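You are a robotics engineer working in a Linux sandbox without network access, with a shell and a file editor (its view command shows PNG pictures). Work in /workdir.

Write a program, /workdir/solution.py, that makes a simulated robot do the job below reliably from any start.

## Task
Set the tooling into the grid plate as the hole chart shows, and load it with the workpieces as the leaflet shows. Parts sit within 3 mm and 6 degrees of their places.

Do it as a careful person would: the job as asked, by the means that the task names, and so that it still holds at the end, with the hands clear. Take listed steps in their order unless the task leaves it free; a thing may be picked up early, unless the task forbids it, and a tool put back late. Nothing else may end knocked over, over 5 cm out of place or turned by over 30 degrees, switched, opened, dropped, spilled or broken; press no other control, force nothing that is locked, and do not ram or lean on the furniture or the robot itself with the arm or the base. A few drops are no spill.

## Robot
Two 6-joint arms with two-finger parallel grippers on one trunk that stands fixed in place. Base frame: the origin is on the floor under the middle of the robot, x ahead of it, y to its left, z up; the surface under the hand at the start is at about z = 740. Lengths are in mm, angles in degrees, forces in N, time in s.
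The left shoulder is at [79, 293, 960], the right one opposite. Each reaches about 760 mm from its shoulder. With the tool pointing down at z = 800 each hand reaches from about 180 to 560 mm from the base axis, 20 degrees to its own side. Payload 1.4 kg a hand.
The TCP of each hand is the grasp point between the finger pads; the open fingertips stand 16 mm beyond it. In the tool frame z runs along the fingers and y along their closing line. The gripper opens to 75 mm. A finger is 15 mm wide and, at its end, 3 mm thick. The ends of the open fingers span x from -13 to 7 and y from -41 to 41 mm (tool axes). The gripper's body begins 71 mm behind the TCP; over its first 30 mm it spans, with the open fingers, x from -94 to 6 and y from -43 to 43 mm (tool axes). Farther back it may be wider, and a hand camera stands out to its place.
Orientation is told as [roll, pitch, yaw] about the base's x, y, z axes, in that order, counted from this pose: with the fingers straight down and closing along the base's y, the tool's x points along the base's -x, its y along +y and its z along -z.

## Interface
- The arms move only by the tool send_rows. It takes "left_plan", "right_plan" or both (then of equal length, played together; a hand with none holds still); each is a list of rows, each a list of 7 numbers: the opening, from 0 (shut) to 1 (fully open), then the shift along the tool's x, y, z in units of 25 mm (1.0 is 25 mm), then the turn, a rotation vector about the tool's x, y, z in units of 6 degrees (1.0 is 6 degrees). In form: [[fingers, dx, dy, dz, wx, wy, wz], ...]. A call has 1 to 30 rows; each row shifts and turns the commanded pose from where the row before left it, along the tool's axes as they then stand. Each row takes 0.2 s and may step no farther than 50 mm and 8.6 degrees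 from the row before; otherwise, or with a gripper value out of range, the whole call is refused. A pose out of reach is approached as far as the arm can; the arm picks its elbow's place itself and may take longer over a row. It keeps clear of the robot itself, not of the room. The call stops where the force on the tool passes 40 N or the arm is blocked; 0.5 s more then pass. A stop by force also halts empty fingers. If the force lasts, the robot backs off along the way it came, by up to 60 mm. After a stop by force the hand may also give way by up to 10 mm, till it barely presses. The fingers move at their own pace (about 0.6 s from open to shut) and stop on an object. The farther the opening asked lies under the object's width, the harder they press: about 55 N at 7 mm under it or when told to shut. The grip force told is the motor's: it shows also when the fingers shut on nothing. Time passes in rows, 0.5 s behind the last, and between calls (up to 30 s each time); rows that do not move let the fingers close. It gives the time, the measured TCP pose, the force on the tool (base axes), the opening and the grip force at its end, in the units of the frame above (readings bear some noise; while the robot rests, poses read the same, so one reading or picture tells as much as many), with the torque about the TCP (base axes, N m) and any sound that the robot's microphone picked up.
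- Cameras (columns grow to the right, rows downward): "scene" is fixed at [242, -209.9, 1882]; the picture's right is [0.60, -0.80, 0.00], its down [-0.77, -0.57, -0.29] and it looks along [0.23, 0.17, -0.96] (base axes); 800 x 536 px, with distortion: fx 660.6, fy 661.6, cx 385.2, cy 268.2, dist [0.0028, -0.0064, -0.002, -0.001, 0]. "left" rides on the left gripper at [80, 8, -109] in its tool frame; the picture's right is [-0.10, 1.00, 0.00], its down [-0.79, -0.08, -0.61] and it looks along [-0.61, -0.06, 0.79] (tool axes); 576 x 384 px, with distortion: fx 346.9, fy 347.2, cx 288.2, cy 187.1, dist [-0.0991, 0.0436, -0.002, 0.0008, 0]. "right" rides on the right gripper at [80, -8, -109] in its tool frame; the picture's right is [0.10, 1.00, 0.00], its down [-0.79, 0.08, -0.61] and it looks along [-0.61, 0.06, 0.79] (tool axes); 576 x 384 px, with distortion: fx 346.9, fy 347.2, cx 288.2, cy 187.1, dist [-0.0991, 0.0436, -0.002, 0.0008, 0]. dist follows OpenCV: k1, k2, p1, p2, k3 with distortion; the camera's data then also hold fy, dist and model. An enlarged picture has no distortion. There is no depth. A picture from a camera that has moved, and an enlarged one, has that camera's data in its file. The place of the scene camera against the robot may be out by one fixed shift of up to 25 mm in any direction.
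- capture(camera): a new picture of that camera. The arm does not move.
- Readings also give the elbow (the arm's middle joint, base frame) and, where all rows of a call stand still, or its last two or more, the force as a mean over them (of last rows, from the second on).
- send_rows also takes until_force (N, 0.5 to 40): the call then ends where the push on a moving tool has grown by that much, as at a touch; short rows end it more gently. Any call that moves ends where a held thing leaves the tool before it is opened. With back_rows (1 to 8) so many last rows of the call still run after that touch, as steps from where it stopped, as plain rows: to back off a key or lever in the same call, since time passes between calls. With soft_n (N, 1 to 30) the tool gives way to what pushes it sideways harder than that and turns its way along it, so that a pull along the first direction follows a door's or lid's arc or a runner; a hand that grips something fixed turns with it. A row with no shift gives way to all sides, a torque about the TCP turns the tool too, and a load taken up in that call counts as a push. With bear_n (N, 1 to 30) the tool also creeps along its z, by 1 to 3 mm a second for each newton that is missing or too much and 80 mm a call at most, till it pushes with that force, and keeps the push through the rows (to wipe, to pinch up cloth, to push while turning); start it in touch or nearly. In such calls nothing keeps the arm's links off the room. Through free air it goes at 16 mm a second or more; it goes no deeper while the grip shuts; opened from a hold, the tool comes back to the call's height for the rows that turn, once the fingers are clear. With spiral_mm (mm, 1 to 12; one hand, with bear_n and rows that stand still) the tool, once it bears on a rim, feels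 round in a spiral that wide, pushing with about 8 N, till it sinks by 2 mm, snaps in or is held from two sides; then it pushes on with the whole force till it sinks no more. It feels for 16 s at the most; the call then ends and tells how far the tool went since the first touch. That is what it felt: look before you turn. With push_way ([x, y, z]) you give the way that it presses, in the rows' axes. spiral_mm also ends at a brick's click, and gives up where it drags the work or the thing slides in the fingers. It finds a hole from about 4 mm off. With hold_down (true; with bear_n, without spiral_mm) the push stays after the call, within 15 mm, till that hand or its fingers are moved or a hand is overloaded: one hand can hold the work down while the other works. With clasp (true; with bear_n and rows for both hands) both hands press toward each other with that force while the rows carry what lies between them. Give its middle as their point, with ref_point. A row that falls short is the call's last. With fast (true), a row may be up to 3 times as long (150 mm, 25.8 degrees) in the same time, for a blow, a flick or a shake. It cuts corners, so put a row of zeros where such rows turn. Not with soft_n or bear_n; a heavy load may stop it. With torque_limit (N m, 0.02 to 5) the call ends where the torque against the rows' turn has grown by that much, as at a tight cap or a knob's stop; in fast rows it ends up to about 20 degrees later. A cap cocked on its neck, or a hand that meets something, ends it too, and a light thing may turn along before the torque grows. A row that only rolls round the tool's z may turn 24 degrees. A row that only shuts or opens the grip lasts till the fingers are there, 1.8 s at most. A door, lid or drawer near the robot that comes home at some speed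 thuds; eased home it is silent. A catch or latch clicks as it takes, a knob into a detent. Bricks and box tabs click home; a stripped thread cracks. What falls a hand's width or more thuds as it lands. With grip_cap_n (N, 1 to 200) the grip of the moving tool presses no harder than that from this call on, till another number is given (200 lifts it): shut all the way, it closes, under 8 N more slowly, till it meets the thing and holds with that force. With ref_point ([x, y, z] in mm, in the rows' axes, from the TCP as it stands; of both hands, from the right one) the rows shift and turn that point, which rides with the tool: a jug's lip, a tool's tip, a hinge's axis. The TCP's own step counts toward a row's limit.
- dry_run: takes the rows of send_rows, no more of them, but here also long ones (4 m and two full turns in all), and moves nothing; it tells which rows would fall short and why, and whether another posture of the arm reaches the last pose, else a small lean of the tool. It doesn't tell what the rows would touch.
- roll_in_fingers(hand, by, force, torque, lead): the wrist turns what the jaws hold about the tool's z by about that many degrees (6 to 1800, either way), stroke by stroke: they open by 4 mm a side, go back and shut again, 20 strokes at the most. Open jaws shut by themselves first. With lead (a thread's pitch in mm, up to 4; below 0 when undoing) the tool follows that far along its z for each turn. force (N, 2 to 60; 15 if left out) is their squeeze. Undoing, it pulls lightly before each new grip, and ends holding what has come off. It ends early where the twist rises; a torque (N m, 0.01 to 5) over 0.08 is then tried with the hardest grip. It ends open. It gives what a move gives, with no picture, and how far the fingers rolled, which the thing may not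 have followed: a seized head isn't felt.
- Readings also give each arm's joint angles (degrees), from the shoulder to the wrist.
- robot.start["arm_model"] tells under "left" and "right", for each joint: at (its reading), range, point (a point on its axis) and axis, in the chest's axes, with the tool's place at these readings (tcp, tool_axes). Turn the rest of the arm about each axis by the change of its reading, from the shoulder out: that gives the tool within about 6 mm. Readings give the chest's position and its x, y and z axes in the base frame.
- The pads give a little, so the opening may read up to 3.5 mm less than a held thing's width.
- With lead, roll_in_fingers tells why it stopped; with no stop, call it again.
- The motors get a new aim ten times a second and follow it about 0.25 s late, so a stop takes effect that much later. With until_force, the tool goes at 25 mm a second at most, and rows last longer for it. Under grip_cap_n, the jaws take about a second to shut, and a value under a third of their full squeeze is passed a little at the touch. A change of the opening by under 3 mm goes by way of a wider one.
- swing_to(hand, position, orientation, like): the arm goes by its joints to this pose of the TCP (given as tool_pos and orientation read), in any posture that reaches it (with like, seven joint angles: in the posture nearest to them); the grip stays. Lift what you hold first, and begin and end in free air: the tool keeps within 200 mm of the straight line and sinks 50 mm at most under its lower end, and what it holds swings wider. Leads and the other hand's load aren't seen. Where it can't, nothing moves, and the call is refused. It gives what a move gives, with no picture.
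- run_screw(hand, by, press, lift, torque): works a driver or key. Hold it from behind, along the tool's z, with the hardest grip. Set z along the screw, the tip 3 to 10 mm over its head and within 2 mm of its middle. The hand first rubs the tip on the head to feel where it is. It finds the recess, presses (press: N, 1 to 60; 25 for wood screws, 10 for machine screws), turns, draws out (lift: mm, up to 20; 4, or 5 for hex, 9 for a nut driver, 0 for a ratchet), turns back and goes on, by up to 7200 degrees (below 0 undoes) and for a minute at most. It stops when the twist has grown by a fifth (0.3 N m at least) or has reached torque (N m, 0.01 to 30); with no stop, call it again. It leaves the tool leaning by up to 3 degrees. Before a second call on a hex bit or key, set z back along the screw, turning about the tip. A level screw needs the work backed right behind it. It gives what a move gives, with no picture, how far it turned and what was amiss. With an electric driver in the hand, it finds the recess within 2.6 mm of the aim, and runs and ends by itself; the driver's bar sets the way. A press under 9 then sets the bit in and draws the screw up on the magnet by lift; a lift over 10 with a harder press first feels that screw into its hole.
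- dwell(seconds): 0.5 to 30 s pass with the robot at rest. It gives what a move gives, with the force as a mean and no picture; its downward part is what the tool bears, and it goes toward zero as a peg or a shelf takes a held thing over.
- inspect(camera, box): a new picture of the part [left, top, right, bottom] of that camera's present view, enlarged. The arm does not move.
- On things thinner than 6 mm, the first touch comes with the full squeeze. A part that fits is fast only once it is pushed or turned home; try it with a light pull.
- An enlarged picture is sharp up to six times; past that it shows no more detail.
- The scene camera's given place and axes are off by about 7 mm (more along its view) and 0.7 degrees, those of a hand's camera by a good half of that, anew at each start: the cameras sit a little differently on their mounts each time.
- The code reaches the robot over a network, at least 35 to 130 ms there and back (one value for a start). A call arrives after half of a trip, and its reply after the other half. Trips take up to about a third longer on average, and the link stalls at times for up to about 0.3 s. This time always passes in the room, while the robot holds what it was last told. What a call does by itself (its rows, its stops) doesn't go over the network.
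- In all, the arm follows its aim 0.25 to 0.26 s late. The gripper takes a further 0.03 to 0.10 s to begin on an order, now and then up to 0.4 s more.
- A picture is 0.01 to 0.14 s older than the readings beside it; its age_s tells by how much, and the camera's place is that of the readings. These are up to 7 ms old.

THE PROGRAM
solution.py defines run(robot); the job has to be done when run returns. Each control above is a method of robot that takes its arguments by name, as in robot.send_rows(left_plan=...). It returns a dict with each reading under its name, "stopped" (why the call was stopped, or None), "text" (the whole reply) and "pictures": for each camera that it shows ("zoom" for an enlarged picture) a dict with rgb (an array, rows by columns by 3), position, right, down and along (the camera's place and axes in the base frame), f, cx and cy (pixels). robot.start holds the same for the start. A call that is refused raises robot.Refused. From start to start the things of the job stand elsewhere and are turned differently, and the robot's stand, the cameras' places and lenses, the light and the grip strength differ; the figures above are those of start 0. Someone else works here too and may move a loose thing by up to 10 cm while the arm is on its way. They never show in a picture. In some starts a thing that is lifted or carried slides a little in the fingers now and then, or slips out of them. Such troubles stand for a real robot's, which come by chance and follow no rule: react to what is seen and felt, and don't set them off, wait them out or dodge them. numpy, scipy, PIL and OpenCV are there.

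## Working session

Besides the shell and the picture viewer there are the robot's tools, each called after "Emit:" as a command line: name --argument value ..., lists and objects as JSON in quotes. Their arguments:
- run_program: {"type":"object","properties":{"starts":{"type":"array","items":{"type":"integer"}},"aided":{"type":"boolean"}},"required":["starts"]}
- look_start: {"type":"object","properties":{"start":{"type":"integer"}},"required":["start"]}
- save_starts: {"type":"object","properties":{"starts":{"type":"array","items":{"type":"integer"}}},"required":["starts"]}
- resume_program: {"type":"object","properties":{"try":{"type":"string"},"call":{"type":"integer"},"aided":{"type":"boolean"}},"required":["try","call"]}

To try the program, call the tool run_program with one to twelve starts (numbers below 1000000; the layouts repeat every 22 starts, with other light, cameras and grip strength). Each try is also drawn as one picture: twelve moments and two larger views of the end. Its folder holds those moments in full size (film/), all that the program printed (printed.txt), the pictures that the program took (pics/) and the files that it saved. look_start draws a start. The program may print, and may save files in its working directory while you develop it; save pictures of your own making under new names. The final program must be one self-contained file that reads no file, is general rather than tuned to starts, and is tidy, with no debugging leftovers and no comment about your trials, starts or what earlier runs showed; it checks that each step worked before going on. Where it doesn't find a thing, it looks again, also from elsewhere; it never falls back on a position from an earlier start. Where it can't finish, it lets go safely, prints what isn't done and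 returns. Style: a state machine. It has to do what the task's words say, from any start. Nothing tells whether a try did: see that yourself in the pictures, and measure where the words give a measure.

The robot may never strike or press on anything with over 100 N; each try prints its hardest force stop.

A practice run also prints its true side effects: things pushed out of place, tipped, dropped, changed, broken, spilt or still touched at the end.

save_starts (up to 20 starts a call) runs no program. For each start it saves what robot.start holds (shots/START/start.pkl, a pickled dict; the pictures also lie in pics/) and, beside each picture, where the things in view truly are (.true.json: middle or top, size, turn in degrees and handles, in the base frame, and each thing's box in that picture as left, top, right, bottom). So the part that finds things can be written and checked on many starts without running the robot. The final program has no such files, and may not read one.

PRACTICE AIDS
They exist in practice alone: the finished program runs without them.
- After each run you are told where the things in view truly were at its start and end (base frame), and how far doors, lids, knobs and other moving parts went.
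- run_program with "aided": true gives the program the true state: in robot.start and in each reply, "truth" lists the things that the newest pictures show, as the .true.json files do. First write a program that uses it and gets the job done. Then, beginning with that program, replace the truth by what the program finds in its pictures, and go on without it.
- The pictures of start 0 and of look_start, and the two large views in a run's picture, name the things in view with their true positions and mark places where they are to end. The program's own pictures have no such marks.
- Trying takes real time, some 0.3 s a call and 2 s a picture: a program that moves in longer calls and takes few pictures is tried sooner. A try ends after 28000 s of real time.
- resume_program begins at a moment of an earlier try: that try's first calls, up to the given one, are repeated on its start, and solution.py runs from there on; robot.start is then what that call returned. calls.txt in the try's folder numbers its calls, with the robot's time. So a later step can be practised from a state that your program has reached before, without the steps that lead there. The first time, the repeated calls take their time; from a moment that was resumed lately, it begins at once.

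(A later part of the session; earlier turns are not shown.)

Emit:
run_program --starts '[17,39,14]' --aided true

```text
start 17: the program ran to its end; ended at 518 s after 309 calls; force stops 0; side effects: none; picture: runs/011_start17/film.png
truly, at the start (base frame, mm): vee block middle [487.0, 61.0, 755.0], turned 95.0 degrees; vee block middle [700.0, 389.0, 758.0], turned 93.0 degrees; stepped shaft middle [748.0, -263.0, 752.0], turned -81.0 degrees; support stud middle [531.0, 392.0, 756.0], turned 163.0 degrees; support stud middle [620.0, 57.0, 756.0], turned -34.0 degrees; support stud middle [341.0, 320.0, 756.0], turned -132.0 degrees; support stud middle [357.0, 359.0, 756.0], turned -168.0 degrees; blank nameplate middle [599.0, -399.0, 761.0], turned -83.0 degrees; ring mandrel middle [668.0, 341.0, 757.0], turned 3.0 degrees; brass bearing ring middle [461.0, -244.0, 747.0], turned 143.0 degrees; ring mandrel middle [711.0, 176.0, 757.0], turned 179.0 degrees; black bearing ring middle [491.0, -399.0, 756.0], turned 62.0 degrees; knob nest middle [418.0, 269.0, 752.0], turned -117.0 degrees; green knob middle [422.0, -128.0, 750.0], turned -124.0 degrees; blue knob middle [447.0, -319.0, 750.0], turned -80.0 degrees; orange knob middle [554.0, -411.0, 762.0], turned 98.0 degrees
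truly, at the end (base frame, mm): vee block middle [487.0, 61.0, 755.0], turned 95.0 degrees; vee block middle [700.0, 389.0, 758.0], turned 93.0 degrees; stepped shaft middle [748.0, -263.0, 752.0], turned -81.0 degrees; support stud middle [531.0, 392.0, 756.0], turned 163.0 degrees; support stud middle [620.0, 57.0, 756.0], turned -34.0 degrees; support stud middle [341.0, 320.0, 756.0], turned -132.0 degrees; support stud middle [357.0, 359.0, 756.0], turned -168.0 degrees; blank nameplate middle [599.0, -399.0, 761.0], turned -83.0 degrees; ring mandrel middle [668.0, 341.0, 757.0], turned 3.0 degrees; brass bearing ring middle [461.0, -244.0, 747.0], turned 143.0 degrees; ring mandrel middle [711.0, 176.0, 757.0], turned 179.0 degrees; black bearing ring middle [491.0, -399.0, 756.0], turned 62.0 degrees; knob nest middle [418.0, 269.0, 752.0], turned -117.0 degrees; green knob middle [422.0, -128.0, 750.0], turned -124.0 degrees; blue knob middle [447.0, -319.0, 750.0], turned -80.0 degrees; orange knob middle [554.0, -411.0, 762.0], turned 98.0 degrees
10 [ 1.1  -3.2  13.9  -0.49 -0.1  -0.19] [-0.8 -0.4  1.3] None 496.4
0 [ 1.6  -3.2   4.2  -0.49 -0.1  -0.19] [0.6 0.2 1.3] None 497.8
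-5 [ 1.2  -3.   -0.8  -0.49 -0.1  -0.19] [ 0.6 -0.3  1.7] None 499.0
-10 [ 1.4  -3.2  -2.   -0.49 -0.1  -0.19] [-1.   0.1  7.8] None 500.1
-15 [ 1.3  -3.3  -2.2  -0.49 -0.1  -0.19] [-2.9  0.  13.2] None 501.3
-20 [ 1.3  -3.4  -2.4  -0.49 -0.1  -0.19] [-3.8  1.5 18.2] None 502.3
-30 [ 1.5  -3.7  -2.8  -0.49 -0.1  -0.19] [-7.3  3.  29.3] None 503.6
up [-3.2  0.  36.4  0.   0.7 -0.2] [-0.2 -0.6 -1.6] None 505.6
until [ 3.2  -4.1  -1.6  -0.49 -0.1  -0.09] [ 0.7 -0.6  0.6] stopped in row 12 (right hand): the force on the tool changed by as much as was asked; the commanded pose now lies on the row's line, as far along as the tool got 508.7
hold [ 3.2  -4.1  -1.6  -0.49 -0.1  -0.19] [ 0.2 -1.1 -0.3] None 510.0
rel [-0.87  1.81 -2.23  0.49  0.4  -0.01]
abs [-1.39  0.26 -0.71  0.1   0.4   0.02]

start 39: the program ran to its end; ended at 516 s after 309 calls; force stops 0; side effects: none; picture: runs/011_start39/film.png
truly, at the start (base frame, mm): vee block middle [487.0, 61.0, 755.0], turned 95.0 degrees; vee block middle [700.0, 389.0, 758.0], turned 93.0 degrees; stepped shaft middle [748.0, -263.0, 752.0], turned -81.0 degrees; support stud middle [531.0, 392.0, 756.0], turned 163.0 degrees; support stud middle [620.0, 57.0, 756.0], turned -34.0 degrees; support stud middle [341.0, 320.0, 756.0], turned -132.0 degrees; support stud middle [357.0, 359.0, 756.0], turned -168.0 degrees; blank nameplate middle [599.0, -399.0, 761.0], turned -83.0 degrees; ring mandrel middle [668.0, 341.0, 757.0], turned 3.0 degrees; brass bearing ring middle [461.0, -244.0, 747.0], turned 143.0 degrees; ring mandrel middle [711.0, 176.0, 757.0], turned 179.0 degrees; black bearing ring middle [491.0, -399.0, 756.0], turned 62.0 degrees; knob nest middle [418.0, 269.0, 752.0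], turned -117.0 degrees; green knob middle [422.0, -128.0, 750.0], turned -124.0 degrees; blue knob middle [447.0, -319.0, 750.0], turned -80.0 degrees; orange knob middle [554.0, -411.0, 762.0], turned 98.0 degrees
truly, at the end (base frame, mm): vee block middle [487.0, 61.0, 755.0], turned 95.0 degrees; vee block middle [700.0, 389.0, 758.0], turned 93.0 degrees; stepped shaft middle [748.0, -263.0, 752.0], turned -81.0 degrees; support stud middle [531.0, 392.0, 756.0], turned 163.0 degrees; support stud middle [620.0, 57.0, 756.0], turned -34.0 degrees; support stud middle [341.0, 320.0, 756.0], turned -132.0 degrees; support stud middle [357.0, 359.0, 756.0], turned -168.0 degrees; blank nameplate middle [599.0, -399.0, 761.0], turned -83.0 degrees; ring mandrel middle [668.0, 341.0, 757.0], turned 3.0 degrees; brass bearing ring middle [461.0, -244.0, 747.0], turned 143.0 degrees; ring mandrel middle [711.0, 176.0, 757.0], turned 179.0 degrees; black bearing ring middle [491.0, -399.0, 756.0], turned 62.0 degrees; knob nest middle [418.0, 269.0, 752.0], turned -117.0 degrees; green knob middle [422.0, -128.0, 750.0], turned -124.0 degrees; blue knob middle [447.0, -319.0, 750.0], turned -80.0 degrees; orange knob middle [554.0, -411.0, 762.0], turned 98.0 degrees
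10 [ 0.6  -2.8  14.1  -0.49 -0.1  -0.49] [-0.1 -0.3  2.1] None 495.4
0 [ 1.1  -2.8   4.3  -0.39 -0.1  -0.37] [-0.5  0.4  1.1] None 496.8
-5 [ 1.   -2.9  -0.3  -0.39 -0.1  -0.37] [ 0.3 -0.3  0.9] None 497.9
-10 [ 1.   -2.9  -1.9  -0.39  0.   -0.37] [-1.7 -0.2  6.9] None 499.1
-15 [ 1.   -3.   -2.1  -0.39  0.   -0.37] [-3.1  0.7 13.1] None 500.3
-20 [ 1.   -3.1  -2.2  -0.39  0.   -0.37] [-4.   1.7 19.1] None 501.3
-30 [ 0.6  -3.   -3.   -0.39  0.1  -0.37] [-6.6  5.1 29.1] None 502.6
up [-4.6   0.6  35.3   0.1   0.8  -0.38] [-0.7  0.3 -2.4] None 504.6
until [ 3.9  -5.3  -1.7  -0.49 -0.1  -0.39] [-0.5  0.3  0.5] stopped in row 12 (right hand): the force on the tool changed by as much as was asked; the commanded pose now lies on the row's line, as far along as the tool got 507.6
hold [ 3.9  -5.3  -1.7  -0.49 -0.1  -0.39] [0.  0.2 0.7] None 509.0
rel [-1.39  0.92 -1.83  0.    0.2   0.1 ]
abs [-1.31  1.36 -1.61  0.1   0.2   0.02]

start 14: the program ran to its end; ended at 526 s after 309 calls; force stops 0; side effects: none; picture: runs/011_start14/film.png
truly, at the start (base frame, mm): vee block middle [572.0, 159.0, 758.0], turned 77.0 degrees; vee block middle [536.0, 467.0, 758.0], turned 41.0 degrees; stepped shaft middle [508.0, -187.0, 764.0], turned -24.0 degrees; support stud middle [383.0, 199.0, 756.0], turned -48.0 degrees; support stud middle [448.0, 251.0, 756.0], turned -32.0 degrees; support stud middle [431.0, 100.0, 756.0], turned -39.0 degrees; support stud middle [451.0, 146.0, 756.0], turned -96.0 degrees; blank nameplate middle [580.0, -292.0, 761.0], turned -90.0 degrees; ring mandrel middle [662.0, 453.0, 757.0], turned 133.0 degrees; brass bearing ring middle [633.0, -375.0, 755.0], turned 167.0 degrees; ring mandrel middle [731.0, -67.0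, 757.0], turned -174.0 degrees; black bearing ring middle [438.0, -108.0, 747.0], turned -135.0 degrees; knob nest middle [378.0, 343.0, 752.0], turned -143.0 degrees; green knob middle [558.0, -386.0, 750.0], turned 173.0 degrees; blue knob middle [500.0, -291.0, 762.0], turned -40.0 degrees; orange knob middle [418.0, -305.0, 750.0], turned -110.0 degrees
truly, at the end (base frame, mm): vee block middle [572.0, 159.0, 758.0], turned 77.0 degrees; vee block middle [536.0, 467.0, 758.0], turned 41.0 degrees; stepped shaft middle [508.0, -187.0, 764.0], turned -24.0 degrees; support stud middle [383.0, 199.0, 756.0], turned -48.0 degrees; support stud middle [448.0, 251.0, 756.0], turned -32.0 degrees; support stud middle [431.0, 100.0, 756.0], turned -39.0 degrees; support stud middle [451.0, 146.0, 756.0], turned -96.0 degrees; blank nameplate middle [580.0, -292.0, 761.0], turned -90.0 degrees; ring mandrel middle [662.0, 453.0, 757.0], turned 133.0 degrees; brass bearing ring middle [633.0, -375.0, 755.0], turned 167.0 degrees; ring mandrel middle [731.0, -67.0, 757.0], turned -174.0 degrees; black bearing ring middle [438.0, -108.0, 747.0], turned -135.0 degrees; knob nest middle [378.0, 343.0, 752.0], turned -143.0 degrees; green knob middle [558.0, -386.0, 750.0], turned 173.0 degrees; blue knob middle [500.0, -291.0, 762.0], turned -40.0 degrees; orange knob middle [418.0, -305.0, 750.0], turned -110.0 degrees
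10 [ 0.7  -3.1  13.6  -0.59 -0.1  -0.1 ] [ 1.2 -0.3  2.1] None 504.2
0 [ 1.2  -3.6   4.1  -0.59 -0.2  -0.11] [-1.  -0.6  0.6] None 505.6
-5 [ 0.9  -3.8  -0.5  -0.59 -0.1  -0.1 ] [ 0.2 -1.5  3.1] None 506.8
-10 [ 1.   -3.7  -0.8  -0.59 -0.1  -0.1 ] [-1.2  0.9  7.7] None 507.9
-15 [ 1.   -3.9  -1.3  -0.69 -0.1  -0.12] [-2.5  0.1 14.4] None 509.1
-20 [ 0.9  -4.   -1.6  -0.79  0.   -0.14] [-2.8  2.6 17.1] None 510.1
-30 [ 1.1  -4.1  -2.1  -0.79  0.3  -0.14] [-4.6  3.5 29.4] None 511.5
up [-4.8   0.3  35.7  -0.29  1.1  -0.15] [ 0.  -0.5 -1.9] None 513.5
until [ 2.5  -5.4  -0.4  -0.89  0.3  -0.35] [-0.1 -0.4 -0.7] stopped in row 12 (right hand): the force on the tool changed by as much as was asked; the commanded pose now lies on the row's line, as far along as the tool got 516.6
hold [ 2.6  -5.4  -0.5  -0.89  0.3  -0.35] [0.1 0.1 0. ] None 518.0
rel [ 0.83  0.13 -0.79  0.1  -0.3   0.02]
abs [-1.8   0.95 -0.82  0.1   0.3  -0.08]
```

```bash
cd /workdir && ls && ls src dev runs && wc -l src/* dev/*
```

```text
__pycache__
dev
pics
runs
shots
solution.py
src
start0
dev:
a3.py
a3b.py
base.py
boot.py
build.sh
cal1.py
cal2.py
cal3.py
e1.py
e2.py
e3.py
e4.py
e5.py
e6.py
e7.py
ld.py
m1.py
m2.py
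m3.py
m4.py
mont.py
plate0.py
rec.py
t_cal.py
tab.py

runs:
002_start1
004_start13
005_start13
006_start11
006_start13
006_start14
007_start11
007_start13
008_start13
009_start0
009_start20
009_start3
010_start33
011_start14
011_start17
011_start39

src:
a_core.py
b_shapes.py
c_view.py
d_fit.py
e_arm.py
  247 src/a_core.py
  156 src/b_shapes.py
  140 src/c_view.py
   98 src/d_fit.py
  147 src/e_arm.py
   18 dev/a3.py
   11 dev/a3b.py
   92 dev/base.py
   40 dev/boot.py
    3 dev/build.sh
   31 dev/cal1.py
   32 dev/cal2.py
   40 dev/cal3.py
   15 dev/e1.py
   26 dev/e2.py
   31 dev/e3.py
   32 dev/e4.py
   16 dev/e5.py
   18 dev/e6.py
   46 dev/e7.py
   43 dev/ld.py
   21 dev/m1.py
   46 dev/m2.py
    8 dev/m3.py
   10 dev/m4.py
    7 dev/mont.py
   77 dev/plate0.py
   16 dev/rec.py
   23 dev/t_cal.py
    8 dev/tab.py
 1498 total
```

```bash
cd /workdir && cat src/a_core.py src/b_shapes.py
```

```text
"""Set the tooling into the grid plate and load it with the workpieces.

All geometry is kept in the plate's frame: the origin is on the table under the
middle of the plate, x runs along the rising row numbers, y toward column A and
z up.  Lengths are in mm and angles in degrees.  The plate's holes calibrate the
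arms and cameras; parts are found by fitting their outlines to several pictures.
"""
import itertools

import cv2
import numpy as np
from scipy.spatial import ConvexHull, cKDTree
from scipy.spatial.transform import Rotation

cv2.setNumThreads(1)

# ---------------------------------------------------------------- rigid motions

EX, EY, EZ = np.eye(3)


def unit(v):
    v = np.asarray(v, float)
    return v / np.maximum(np.linalg.norm(v, axis=-1, keepdims=True), 1e-12)


def norm(v):
    return np.linalg.norm(v, axis=-1)


def axis_turn(axis, degrees):
    angle = np.radians(degrees)
    i, j = (axis + 1) % 3, (axis + 2) % 3
    R = np.zeros(np.shape(angle) + (3, 3))
    R[..., axis, axis] = 1
    R[..., i, i] = R[..., j, j] = np.cos(angle)
    R[..., j, i] = np.sin(angle)
    R[..., i, j] = -R[..., j, i]
    return R


def rx(degrees):
    return axis_turn(0, degrees)


def ry(degrees):
    return axis_turn(1, degrees)


def rz(degrees):
    return axis_turn(2, degrees)


def turn(vector):
    """Rotation matrix of a rotation vector."""
    return Rotation.from_rotvec(np.array(vector, float), degrees=True).as_matrix()


def turn_vector(R):
    return Rotation.from_matrix(R).as_rotvec(degrees=True)


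def angle_between(a, b):
    return np.degrees(np.arccos(np.clip(np.sum(unit(a) * unit(b), -1), -1, 1)))


def turn_onto(a, b):
    """The shortest rotation that takes direction a to direction b."""
    return turn(unit(np.cross(a, b) + 1e-9 * EX) * angle_between(a, b))


def heading(v):
    return np.degrees(np.arctan2(v[..., 1], v[..., 0]))


def pose(R=np.eye(3), p=(0, 0, 0)):
    p = np.asarray(p, float)
    T = np.zeros(np.broadcast_shapes(R.shape[:-2], p.shape[:-1]) + (4, 4))
    T[..., :3, :3], T[..., :3, 3], T[..., 3, 3] = R, p, 1
    return T


def inverse(T):
    R = np.swapaxes(T[..., :3, :3], -1, -2)
    return pose(R, -(R @ T[..., :3, 3:])[..., 0])


def apply(T, points):
    points = np.asarray(points, float)
    if points.ndim == 1:
        return T[..., :3, :3] @ points + T[..., :3, 3]
    return points @ np.swapaxes(T[..., :3, :3], -1, -2) + T[..., None, :3, 3]


def shifted(T, step):
    return pose(T[..., :3, :3], T[..., :3, 3] + step)


def nudged(T, twist):
    """T shifted by twist[:3] and turned about its own origin by twist[3:]."""
    return pose(turn(twist[3:]) @ T[:3, :3], T[:3, 3] + twist[:3])


def difference(A, B):
    """The twist that takes pose B to pose A."""
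    R = A[..., :3, :3] @ np.swapaxes(B[..., :3, :3], -1, -2)
    return np.concatenate([A[..., :3, 3] - B[..., :3, 3], turn_vector(R)], -1)


def grid(*values):
    """All combinations of the given values, one flat array for each argument."""
    return [a.ravel().astype(float) for a in np.meshgrid(*values, indexing="ij")]


# ------------------------------------------------------------------- kinematics
# An arm's frame lies on its first axis at shoulder height.  Its six angles are
# zero with the upper arm upright, the forearm ahead and the fingers down.

DOWN = np.diag([-1.0, 1.0, -1.0])
SHOULDER, UPPER_ARM = np.array([20.0, 0, 0]), np.array([0, 0, 264.0])
FOREARM, WRIST = np.array([245.0, 0, 60.05]), np.array([0, 0, -74.05])
HAND = np.array([-44.0, 0, -166.27])
LOWEST = np.array([-140, -80, -68, -174, -84, -114.0])
HIGHEST = np.array([140, 112, 80, -5, 84, 114.0])


def chain(q):
    """Tool pose, and a point on each joint's axis with that axis, for angles q."""
    R1 = rz(q[..., 0])
    R2 = R1 @ ry(q[..., 1])
    R3 = R2 @ ry(q[..., 2])
    R4 = R3 @ ry(q[..., 3])
    R5 = R4 @ rx(q[..., 4])
    R6 = R5 @ rz(q[..., 5])
    shoulder = R1 @ SHOULDER
    elbow = shoulder + R2 @ UPPER_ARM
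    wrist = elbow + R3 @ FOREARM
    hand = wrist + R4 @ WRIST
    points = np.stack([0 * hand, shoulder, elbow, wrist, hand, hand], -2)
    axes = np.stack([R1[..., 2], R1[..., 1], R1[..., 1], R1[..., 1], R4[..., 0], R5[..., 2]], -2)
    return pose(R6 @ DOWN, hand + R6 @ HAND), points, axes


def forward(q):
    return chain(q)[0]


def jacobian(q, at=None):
    """Twist of the tool (or of the point at, riding on it) per degree of each joint."""
    T, points, axes = chain(q)
    at = T[:3, 3] if at is None else at
    return np.vstack([np.radians(np.cross(axes, at - points)).T, axes.T])


def backward(T):
    """Joint angles for tool poses; a pose that is too far gives a straight elbow."""
    R = T[..., :3, :3] @ DOWN
    hand = T[..., :3, 3] - R @ HAND
    q1 = heading(hand)
    R = rz(-q1) @ R
    pitch = np.degrees(np.arctan2(R[..., 0, 2], R[..., 2, 2]))
    q5 = np.degrees(np.arcsin(np.clip(-R[..., 1, 2], -1, 1)))
    q6 = np.degrees(np.arctan2(R[..., 1, 0], R[..., 1, 1]))
    wrist = (rz(-q1) @ hand[..., None])[..., 0] - ry(pitch) @ WRIST - SHOULDER
    a, b = norm(UPPER_ARM), norm(FOREARM)
    bend = np.arccos(np.clip((norm(wrist) ** 2 - a * a - b * b) / (2 * a * b), -1, 1))
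    q2 = np.degrees(np.arctan2(wrist[..., 0], wrist[..., 2])
                    - np.arctan2(b * np.sin(bend), a + b * np.cos(bend)))
    q3 = np.degrees(bend - np.arctan2(FOREARM[0], FOREARM[2]))
    return np.stack([q1, q2, q3, pitch - q2 - q3, q5, q6], -1)


def joint_room(q):
    """Degrees left to the nearest joint limit."""
    return np.minimum(q - LOWEST, HIGHEST - q).min(-1)


def weight_torque(q):
    """Rough torque (N m) of the arm's own weight about each joint."""
    T, p, axes = chain(q)
    masses = [(1.5, (p[..., 1, :] + p[..., 2, :]) / 2), (1.0, (p[..., 2, :] + p[..., 3, :]) / 2),
              (0.5, (p[..., 3, :] + p[..., 4, :]) / 2), (0.4, apply(T, [-44, 0, -131])),
              (0.7, apply(T, [-44, 0, -90]))]
    torque = np.zeros(q.shape)
    for last, (mass, at) in enumerate(masses, 2):
        lever = at[..., None, :] - p
        moment = lever[..., 0] * axes[..., 1] - lever[..., 1] * axes[..., 0]
        torque[..., :last] += 9.81e-3 * mass * moment[..., :last]
    return torque


class Calibration:
    """Where a hand and its camera truly are, given the angles that the motors read."""

    PLAY = np.array([0.15, 0.03, 0.0, 0.0, 0.09, 0.05])
    SAG = np.array([0, 0.04, 0.03, 0.3, 0.6, 0])
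    WOBBLE = np.array([0.04, 0.025, 0.025, 0.03, 0.04, 0.03])
    # Expected size of each error: base pose, joint zeros, sag, camera mount.
    SPREAD = np.array([30, 30, 15, 1, 1.5, 3, 1, 2, 2, 3, 3, 3,
                       1e-3, 0.03, 0.03, 0.1, 0.2, 1e-3, 3, 3, 4, 0.3, 0.3, 0.3])

    def __init__(self, base, mount):
        self.given_base, self.given_mount = base, mount
        self.samples = []
        self.use(np.zeros(len(self.SPREAD)))

    def use(self, errors):
        self.errors = errors
        self.base = nudged(self.given_base, errors[:6])
        self.zeros, self.sag = errors[6:12], self.SAG + errors[12:18]
        self.mount = nudged(self.given_mount, errors[18:])

    def bent(self, q):
        return self.zeros + self.sag * weight_torque(q)

    def tool(self, q):
        return self.base @ forward(q + self.bent(q))

    def angles(self, T):
        q = backward(inverse(self.base) @ T)
        return q - self.bent(q - self.zeros)

    def camera_spread(self, q, wobble):
        """Covariance of the camera's pose where each joint may be off by wobble."""
        J = jacobian(q, (forward(q) @ self.mount)[:3, 3]) * wobble
        J = np.kron(np.eye(2), self.base[:3, :3]) @ J
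        return J @ J.T + np.diag([0.1] * 3 + [0.015] * 3) ** 2

    def learn(self, q, camera, covariance):
        """Add a camera pose measured on the plate and fit the errors anew."""
        spread = covariance + self.camera_spread(q, self.WOBBLE)
        self.samples.append((q, camera, np.linalg.inv(np.linalg.cholesky(spread))))
        angles, cameras, whiten = map(np.array, zip(*self.samples))

        def misfit(errors):
            self.use(errors)
            return (whiten @ difference(self.tool(angles) @ self.mount, cameras)[..., None])[..., 0]

        errors = self.errors
        for round_ in range(3):
            r = misfit(errors)
            trust = 1 / np.sqrt(1 + min(round_, 1) * (norm(r)[:, None] / 6) ** 2)
            J = np.stack([((misfit(errors + 1e-3 * step) - r) * trust).ravel() * 1e3
                          for step in np.diag(self.SPREAD)], 1)
            pull = J.T @ (r * trust).ravel() + errors / self.SPREAD
            errors = errors - self.SPREAD * np.linalg.solve(J.T @ J + np.eye(len(errors)), pull)
        return norm(misfit(errors))
from a_core import *  # dev
# ----------------------------------------------------------------------- shapes


def circle(radius, z, at=(0, 0), count=24):
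    return rz(np.arange(count) * 360 / count) @ [radius, 0, z] + [*at, 0]


def turned(*profile, at=(0, 0)):
    """Corners of a round piece whose profile is given as (radius, z) pairs."""
    count = 28 if max(radius for radius, _ in profile) > 5 else 16
    return np.vstack([circle(radius, z, at, count) for radius, z in profile])


def slab(length, width, bottom, top, rounding=0.0, at=(0, 0)):
    """Corners of a block whose upright edges may be rounded."""
    signs = np.array(list(itertools.product((-1, 1), repeat=2)))
    middles = signs * (np.array([length, width]) / 2 - rounding) + at
    return np.vstack([circle(rounding, z, middle, 12) for middle in middles for z in (bottom, top)])


class Shape:
    """A rigid thing made of convex pieces, with points along its edges and on its skin.

    Pieces are (colour, corners) pairs; rims are the (radius, z, place) of holes.  The
    origin moves to the middle of the bounding box.
    """

    def __init__(self, pieces, rims=(), spacing=2.0):
        corners = np.vstack([points for _, points in pieces])
        self.half = np.ptp(corners, axis=0) / 2
        self.middle = corners.min(0) + self.half
        self.corners, self.radius = corners - self.middle, norm(corners - self.middle).max()
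        self.colour = pieces[0][0]
        hulls = [ConvexHull(np.unique((points - self.middle).round(9), axis=0)) for _, points in pieces]
        solids = [hull.equations[np.unique(hull.equations.round(3), axis=0, return_index=True)[1]]
                  for hull in hulls]
        self.planes = np.vstack(solids).astype(np.float32)
        self.firsts = np.cumsum([0] + [len(solid) for solid in solids[:-1]])
        edges, skin = [], []
        for index, hull in enumerate(hulls):
            coloured = pieces[index][0] == self.colour
            for rows, kept in ((self.edges_of(hull, spacing), edges), (self.skin_of(hull, spacing), skin)):
                outside = (np.delete(self.distances(rows[:, :3]), index, 1) > 0.01).all(1)
                kept.append(np.column_stack([rows[outside], np.full(outside.sum(), coloured)]))
        for radius, z, at in rims:
            spokes = circle(1, 0, count=max(10, int(6 * radius / spacing)))
            face = np.sign(z - self.middle[2]) * EZ + 0 * spokes
            edges.append(np.column_stack([spokes * radius + [*at, z] - self.middle, np.cross(face, spokes),
                                          face, face, np.zeros(len(spokes))]))
        self.edges, self.skin = np.vstack(edges), np.vstack(skin)
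        bend = angle_between(self.edges[:, 6:9], self.edges[:, 9:12])
        self.sharp = (bend > 35) | (bend < 0.1)

    @staticmethod
    def edges_of(hull, spacing):
        """Rows of point, direction and the normals of the two faces that meet there."""
        rows = []
        for face, neighbours in enumerate(hull.neighbors):
            for corner, other in enumerate(neighbours):
                normals = hull.equations[[face, other], :3]
                if other > face and normals[0] @ normals[1] < 0.9999:
                    a, b = hull.points[np.delete(hull.simplices[face], corner)]
                    count = max(1, round(norm(b - a) / spacing))
                    rows += [[*a + (b - a) * (k + 0.5) / count, *unit(b - a), *normals.ravel()]
                             for k in range(count)]
        return np.array(rows)

    @staticmethod
    def skin_of(hull, spacing):
        """Rows of point and normal, strewn evenly over the faces."""
        triangles = hull.points[hull.simplices]
        area = np.cumsum(norm(np.cross(triangles[:, 1] - triangles[:, 0], triangles[:, 2] - triangles[:, 0])))
        faces = np.searchsorted(area, np.arange(0.1, area[-1], 6 * spacing ** 2))
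        shares = np.random.default_rng(0).dirichlet(np.ones(3), len(faces))
        return np.column_stack([(shares[:, None] @ triangles[faces])[:, 0], hull.equations[faces, :3]])

    def heights(self, points):
        return points.astype(np.float32) @ self.planes[:, :3].T + self.planes[:, 3]

    def distances(self, points):
        """Distance of each point from each piece; negative inside."""
        return np.maximum.reduceat(self.heights(points), self.firsts, -1)

    def crossings(self, points, eye):
        """For rays from the eye through points: whether the shape is before, and whether behind, them."""
        at_point = self.heights(points) + 0.08
        slope = self.heights(eye) + 0.08 - at_point
        share = -at_point / np.where(abs(slope) < 1e-6, 1e-6, slope)
        enter = np.maximum.reduceat(np.where(slope < 0, share, -9), self.firsts, -1)
        leave = np.minimum.reduceat(np.where(slope < 0, 1, share), self.firsts, -1)
        return ((enter < leave) & (leave > 0)).any(-1), (enter < leave).any(-1)

    def outline(self, eye, most=150):
        """Edge points seen from eye, their outward directions across the line of sight,
        and which of them part the shape's own colour from the background."""
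        sight = eye - self.edges[:, :3]
        first, second = (np.einsum("ij,ij->i", self.edges[:, k:k + 3], sight) > 0 for k in (6, 9))
        chosen = np.flatnonzero((first != second) | (self.sharp & first))
        chosen = chosen[np.linspace(0, len(chosen) - 1, min(most, len(chosen))).astype(int)]
        edges = self.edges[chosen]
        outward = unit(np.cross(edges[:, 3:6], sight[chosen]))
        outward *= np.where(np.sum(outward * (edges[:, 6:9] + edges[:, 9:12]), 1) < 0, -1, 1)[:, None]
        hidden, backed = self.crossings(edges[:, :3], eye)
        return edges[~hidden, :3], outward[~hidden], (~backed & (edges[:, 12] > 0))[~hidden]


PIN = 10.0


def pin(x=0.0, y=0.0):
    return "steel", turned((2.8, 0), (4, 1.5), (4, PIN), at=(x, y))


def vee_half(side):
    return "black", np.array([[side * x, y, z] for y in (-10, 10)
                              for x, z in ((0, PIN), (33, PIN), (33, 36), (14, 36), (0, 22))], float)


VEE = Shape([vee_half(-1), vee_half(1), pin(-25), pin(25)], spacing=3)
STUD = Shape([("steel", turned((6.5, PIN), (6.5, 25.5), (6, 26))), pin(),
              ("steel", turned((2, 26), (2, 30), (0.8, 33)))], spacing=1.5)
MANDREL = Shape([("steel", turned((15, PIN), (15, 21.4), (14.4, 22))), pin(),
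                 ("steel", turned((10, 22), (10, 32.1), (8.2, 34)))])
NEST = Shape([("black", slab(38, 110, PIN, 24, 3)), pin(y=-37.5), pin(y=37.5)],
             [(12.5, 24, (0, y)) for y in (-35, 0, 35)], spacing=4)
SHAFT = Shape([("steel", turned((12, -25), (12, 25))), ("steel", turned((8, -60), (8, 60)))], spacing=3)
NAMEPLATE = Shape([("red", slab(40, 90, 0, 3, 3))],
                  [(2.8, z, (x, y)) for x in (-12.5, 12.5) for y in (-37.5, 37.5) for z in (0, 3)], spacing=3)
RINGS = {colour: Shape([(colour, turned((18, 0), (18, 14)))], [(10.4, z, (0, 0)) for z in (0, 14)])
         for colour in ("brass", "black")}
KNOBS = {colour: Shape([(colour, turned((11.8, 0), (11.8, 8))), (colour, turned((12, 8.8), (12, 17.6), (10.3, 20)))])
         for colour in ("green", "blue", "orange")}
PLATE = Shape([("plate", slab(195, 245, 4, 22, 5))], spacing=10)
TOOL_TRAY = Shape([("white", slab(200, 230, 0, 17, 6))], spacing=10)
WORK_TRAY = Shape([("white", slab(200, 230, 0, 12, 6))]
                  + [("black", slab(34, 5, 12, 20, at=(0, y))) for y in (-68, -18)], spacing=10)
CARD = Shape([("white", slab(4, 416, 0, 294) @ ry(25).T)], spacing=12)
PLATFORM = Shape([("black", slab(280, 860, 0, 60))], spacing=60)


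def finger_section(z, back, inner, outer):
    return [[x, y, z] for x in (back, 6.8) for y in (inner, outer)]


def finger(side):
    sections = np.array([finger_section(16, -5, 0, 2.8), finger_section(-11, -29.5, 0.3, 7.5),
                         finger_section(-30, -48, 1, 15), finger_section(-54, -94, 1.5, 25)], float)
    return Shape([("black", sections[k:k + 2].reshape(-1, 3) * [1, side, 1]) for k in range(3)], spacing=3)


FINGERS = {side: finger(side) for side in (-1, 1)}


def fingers_at(tool, opening):
    return [(shape, tool @ pose(p=shape.middle + side * opening / 2 * EY)) for side, shape in FINGERS.items()]
```

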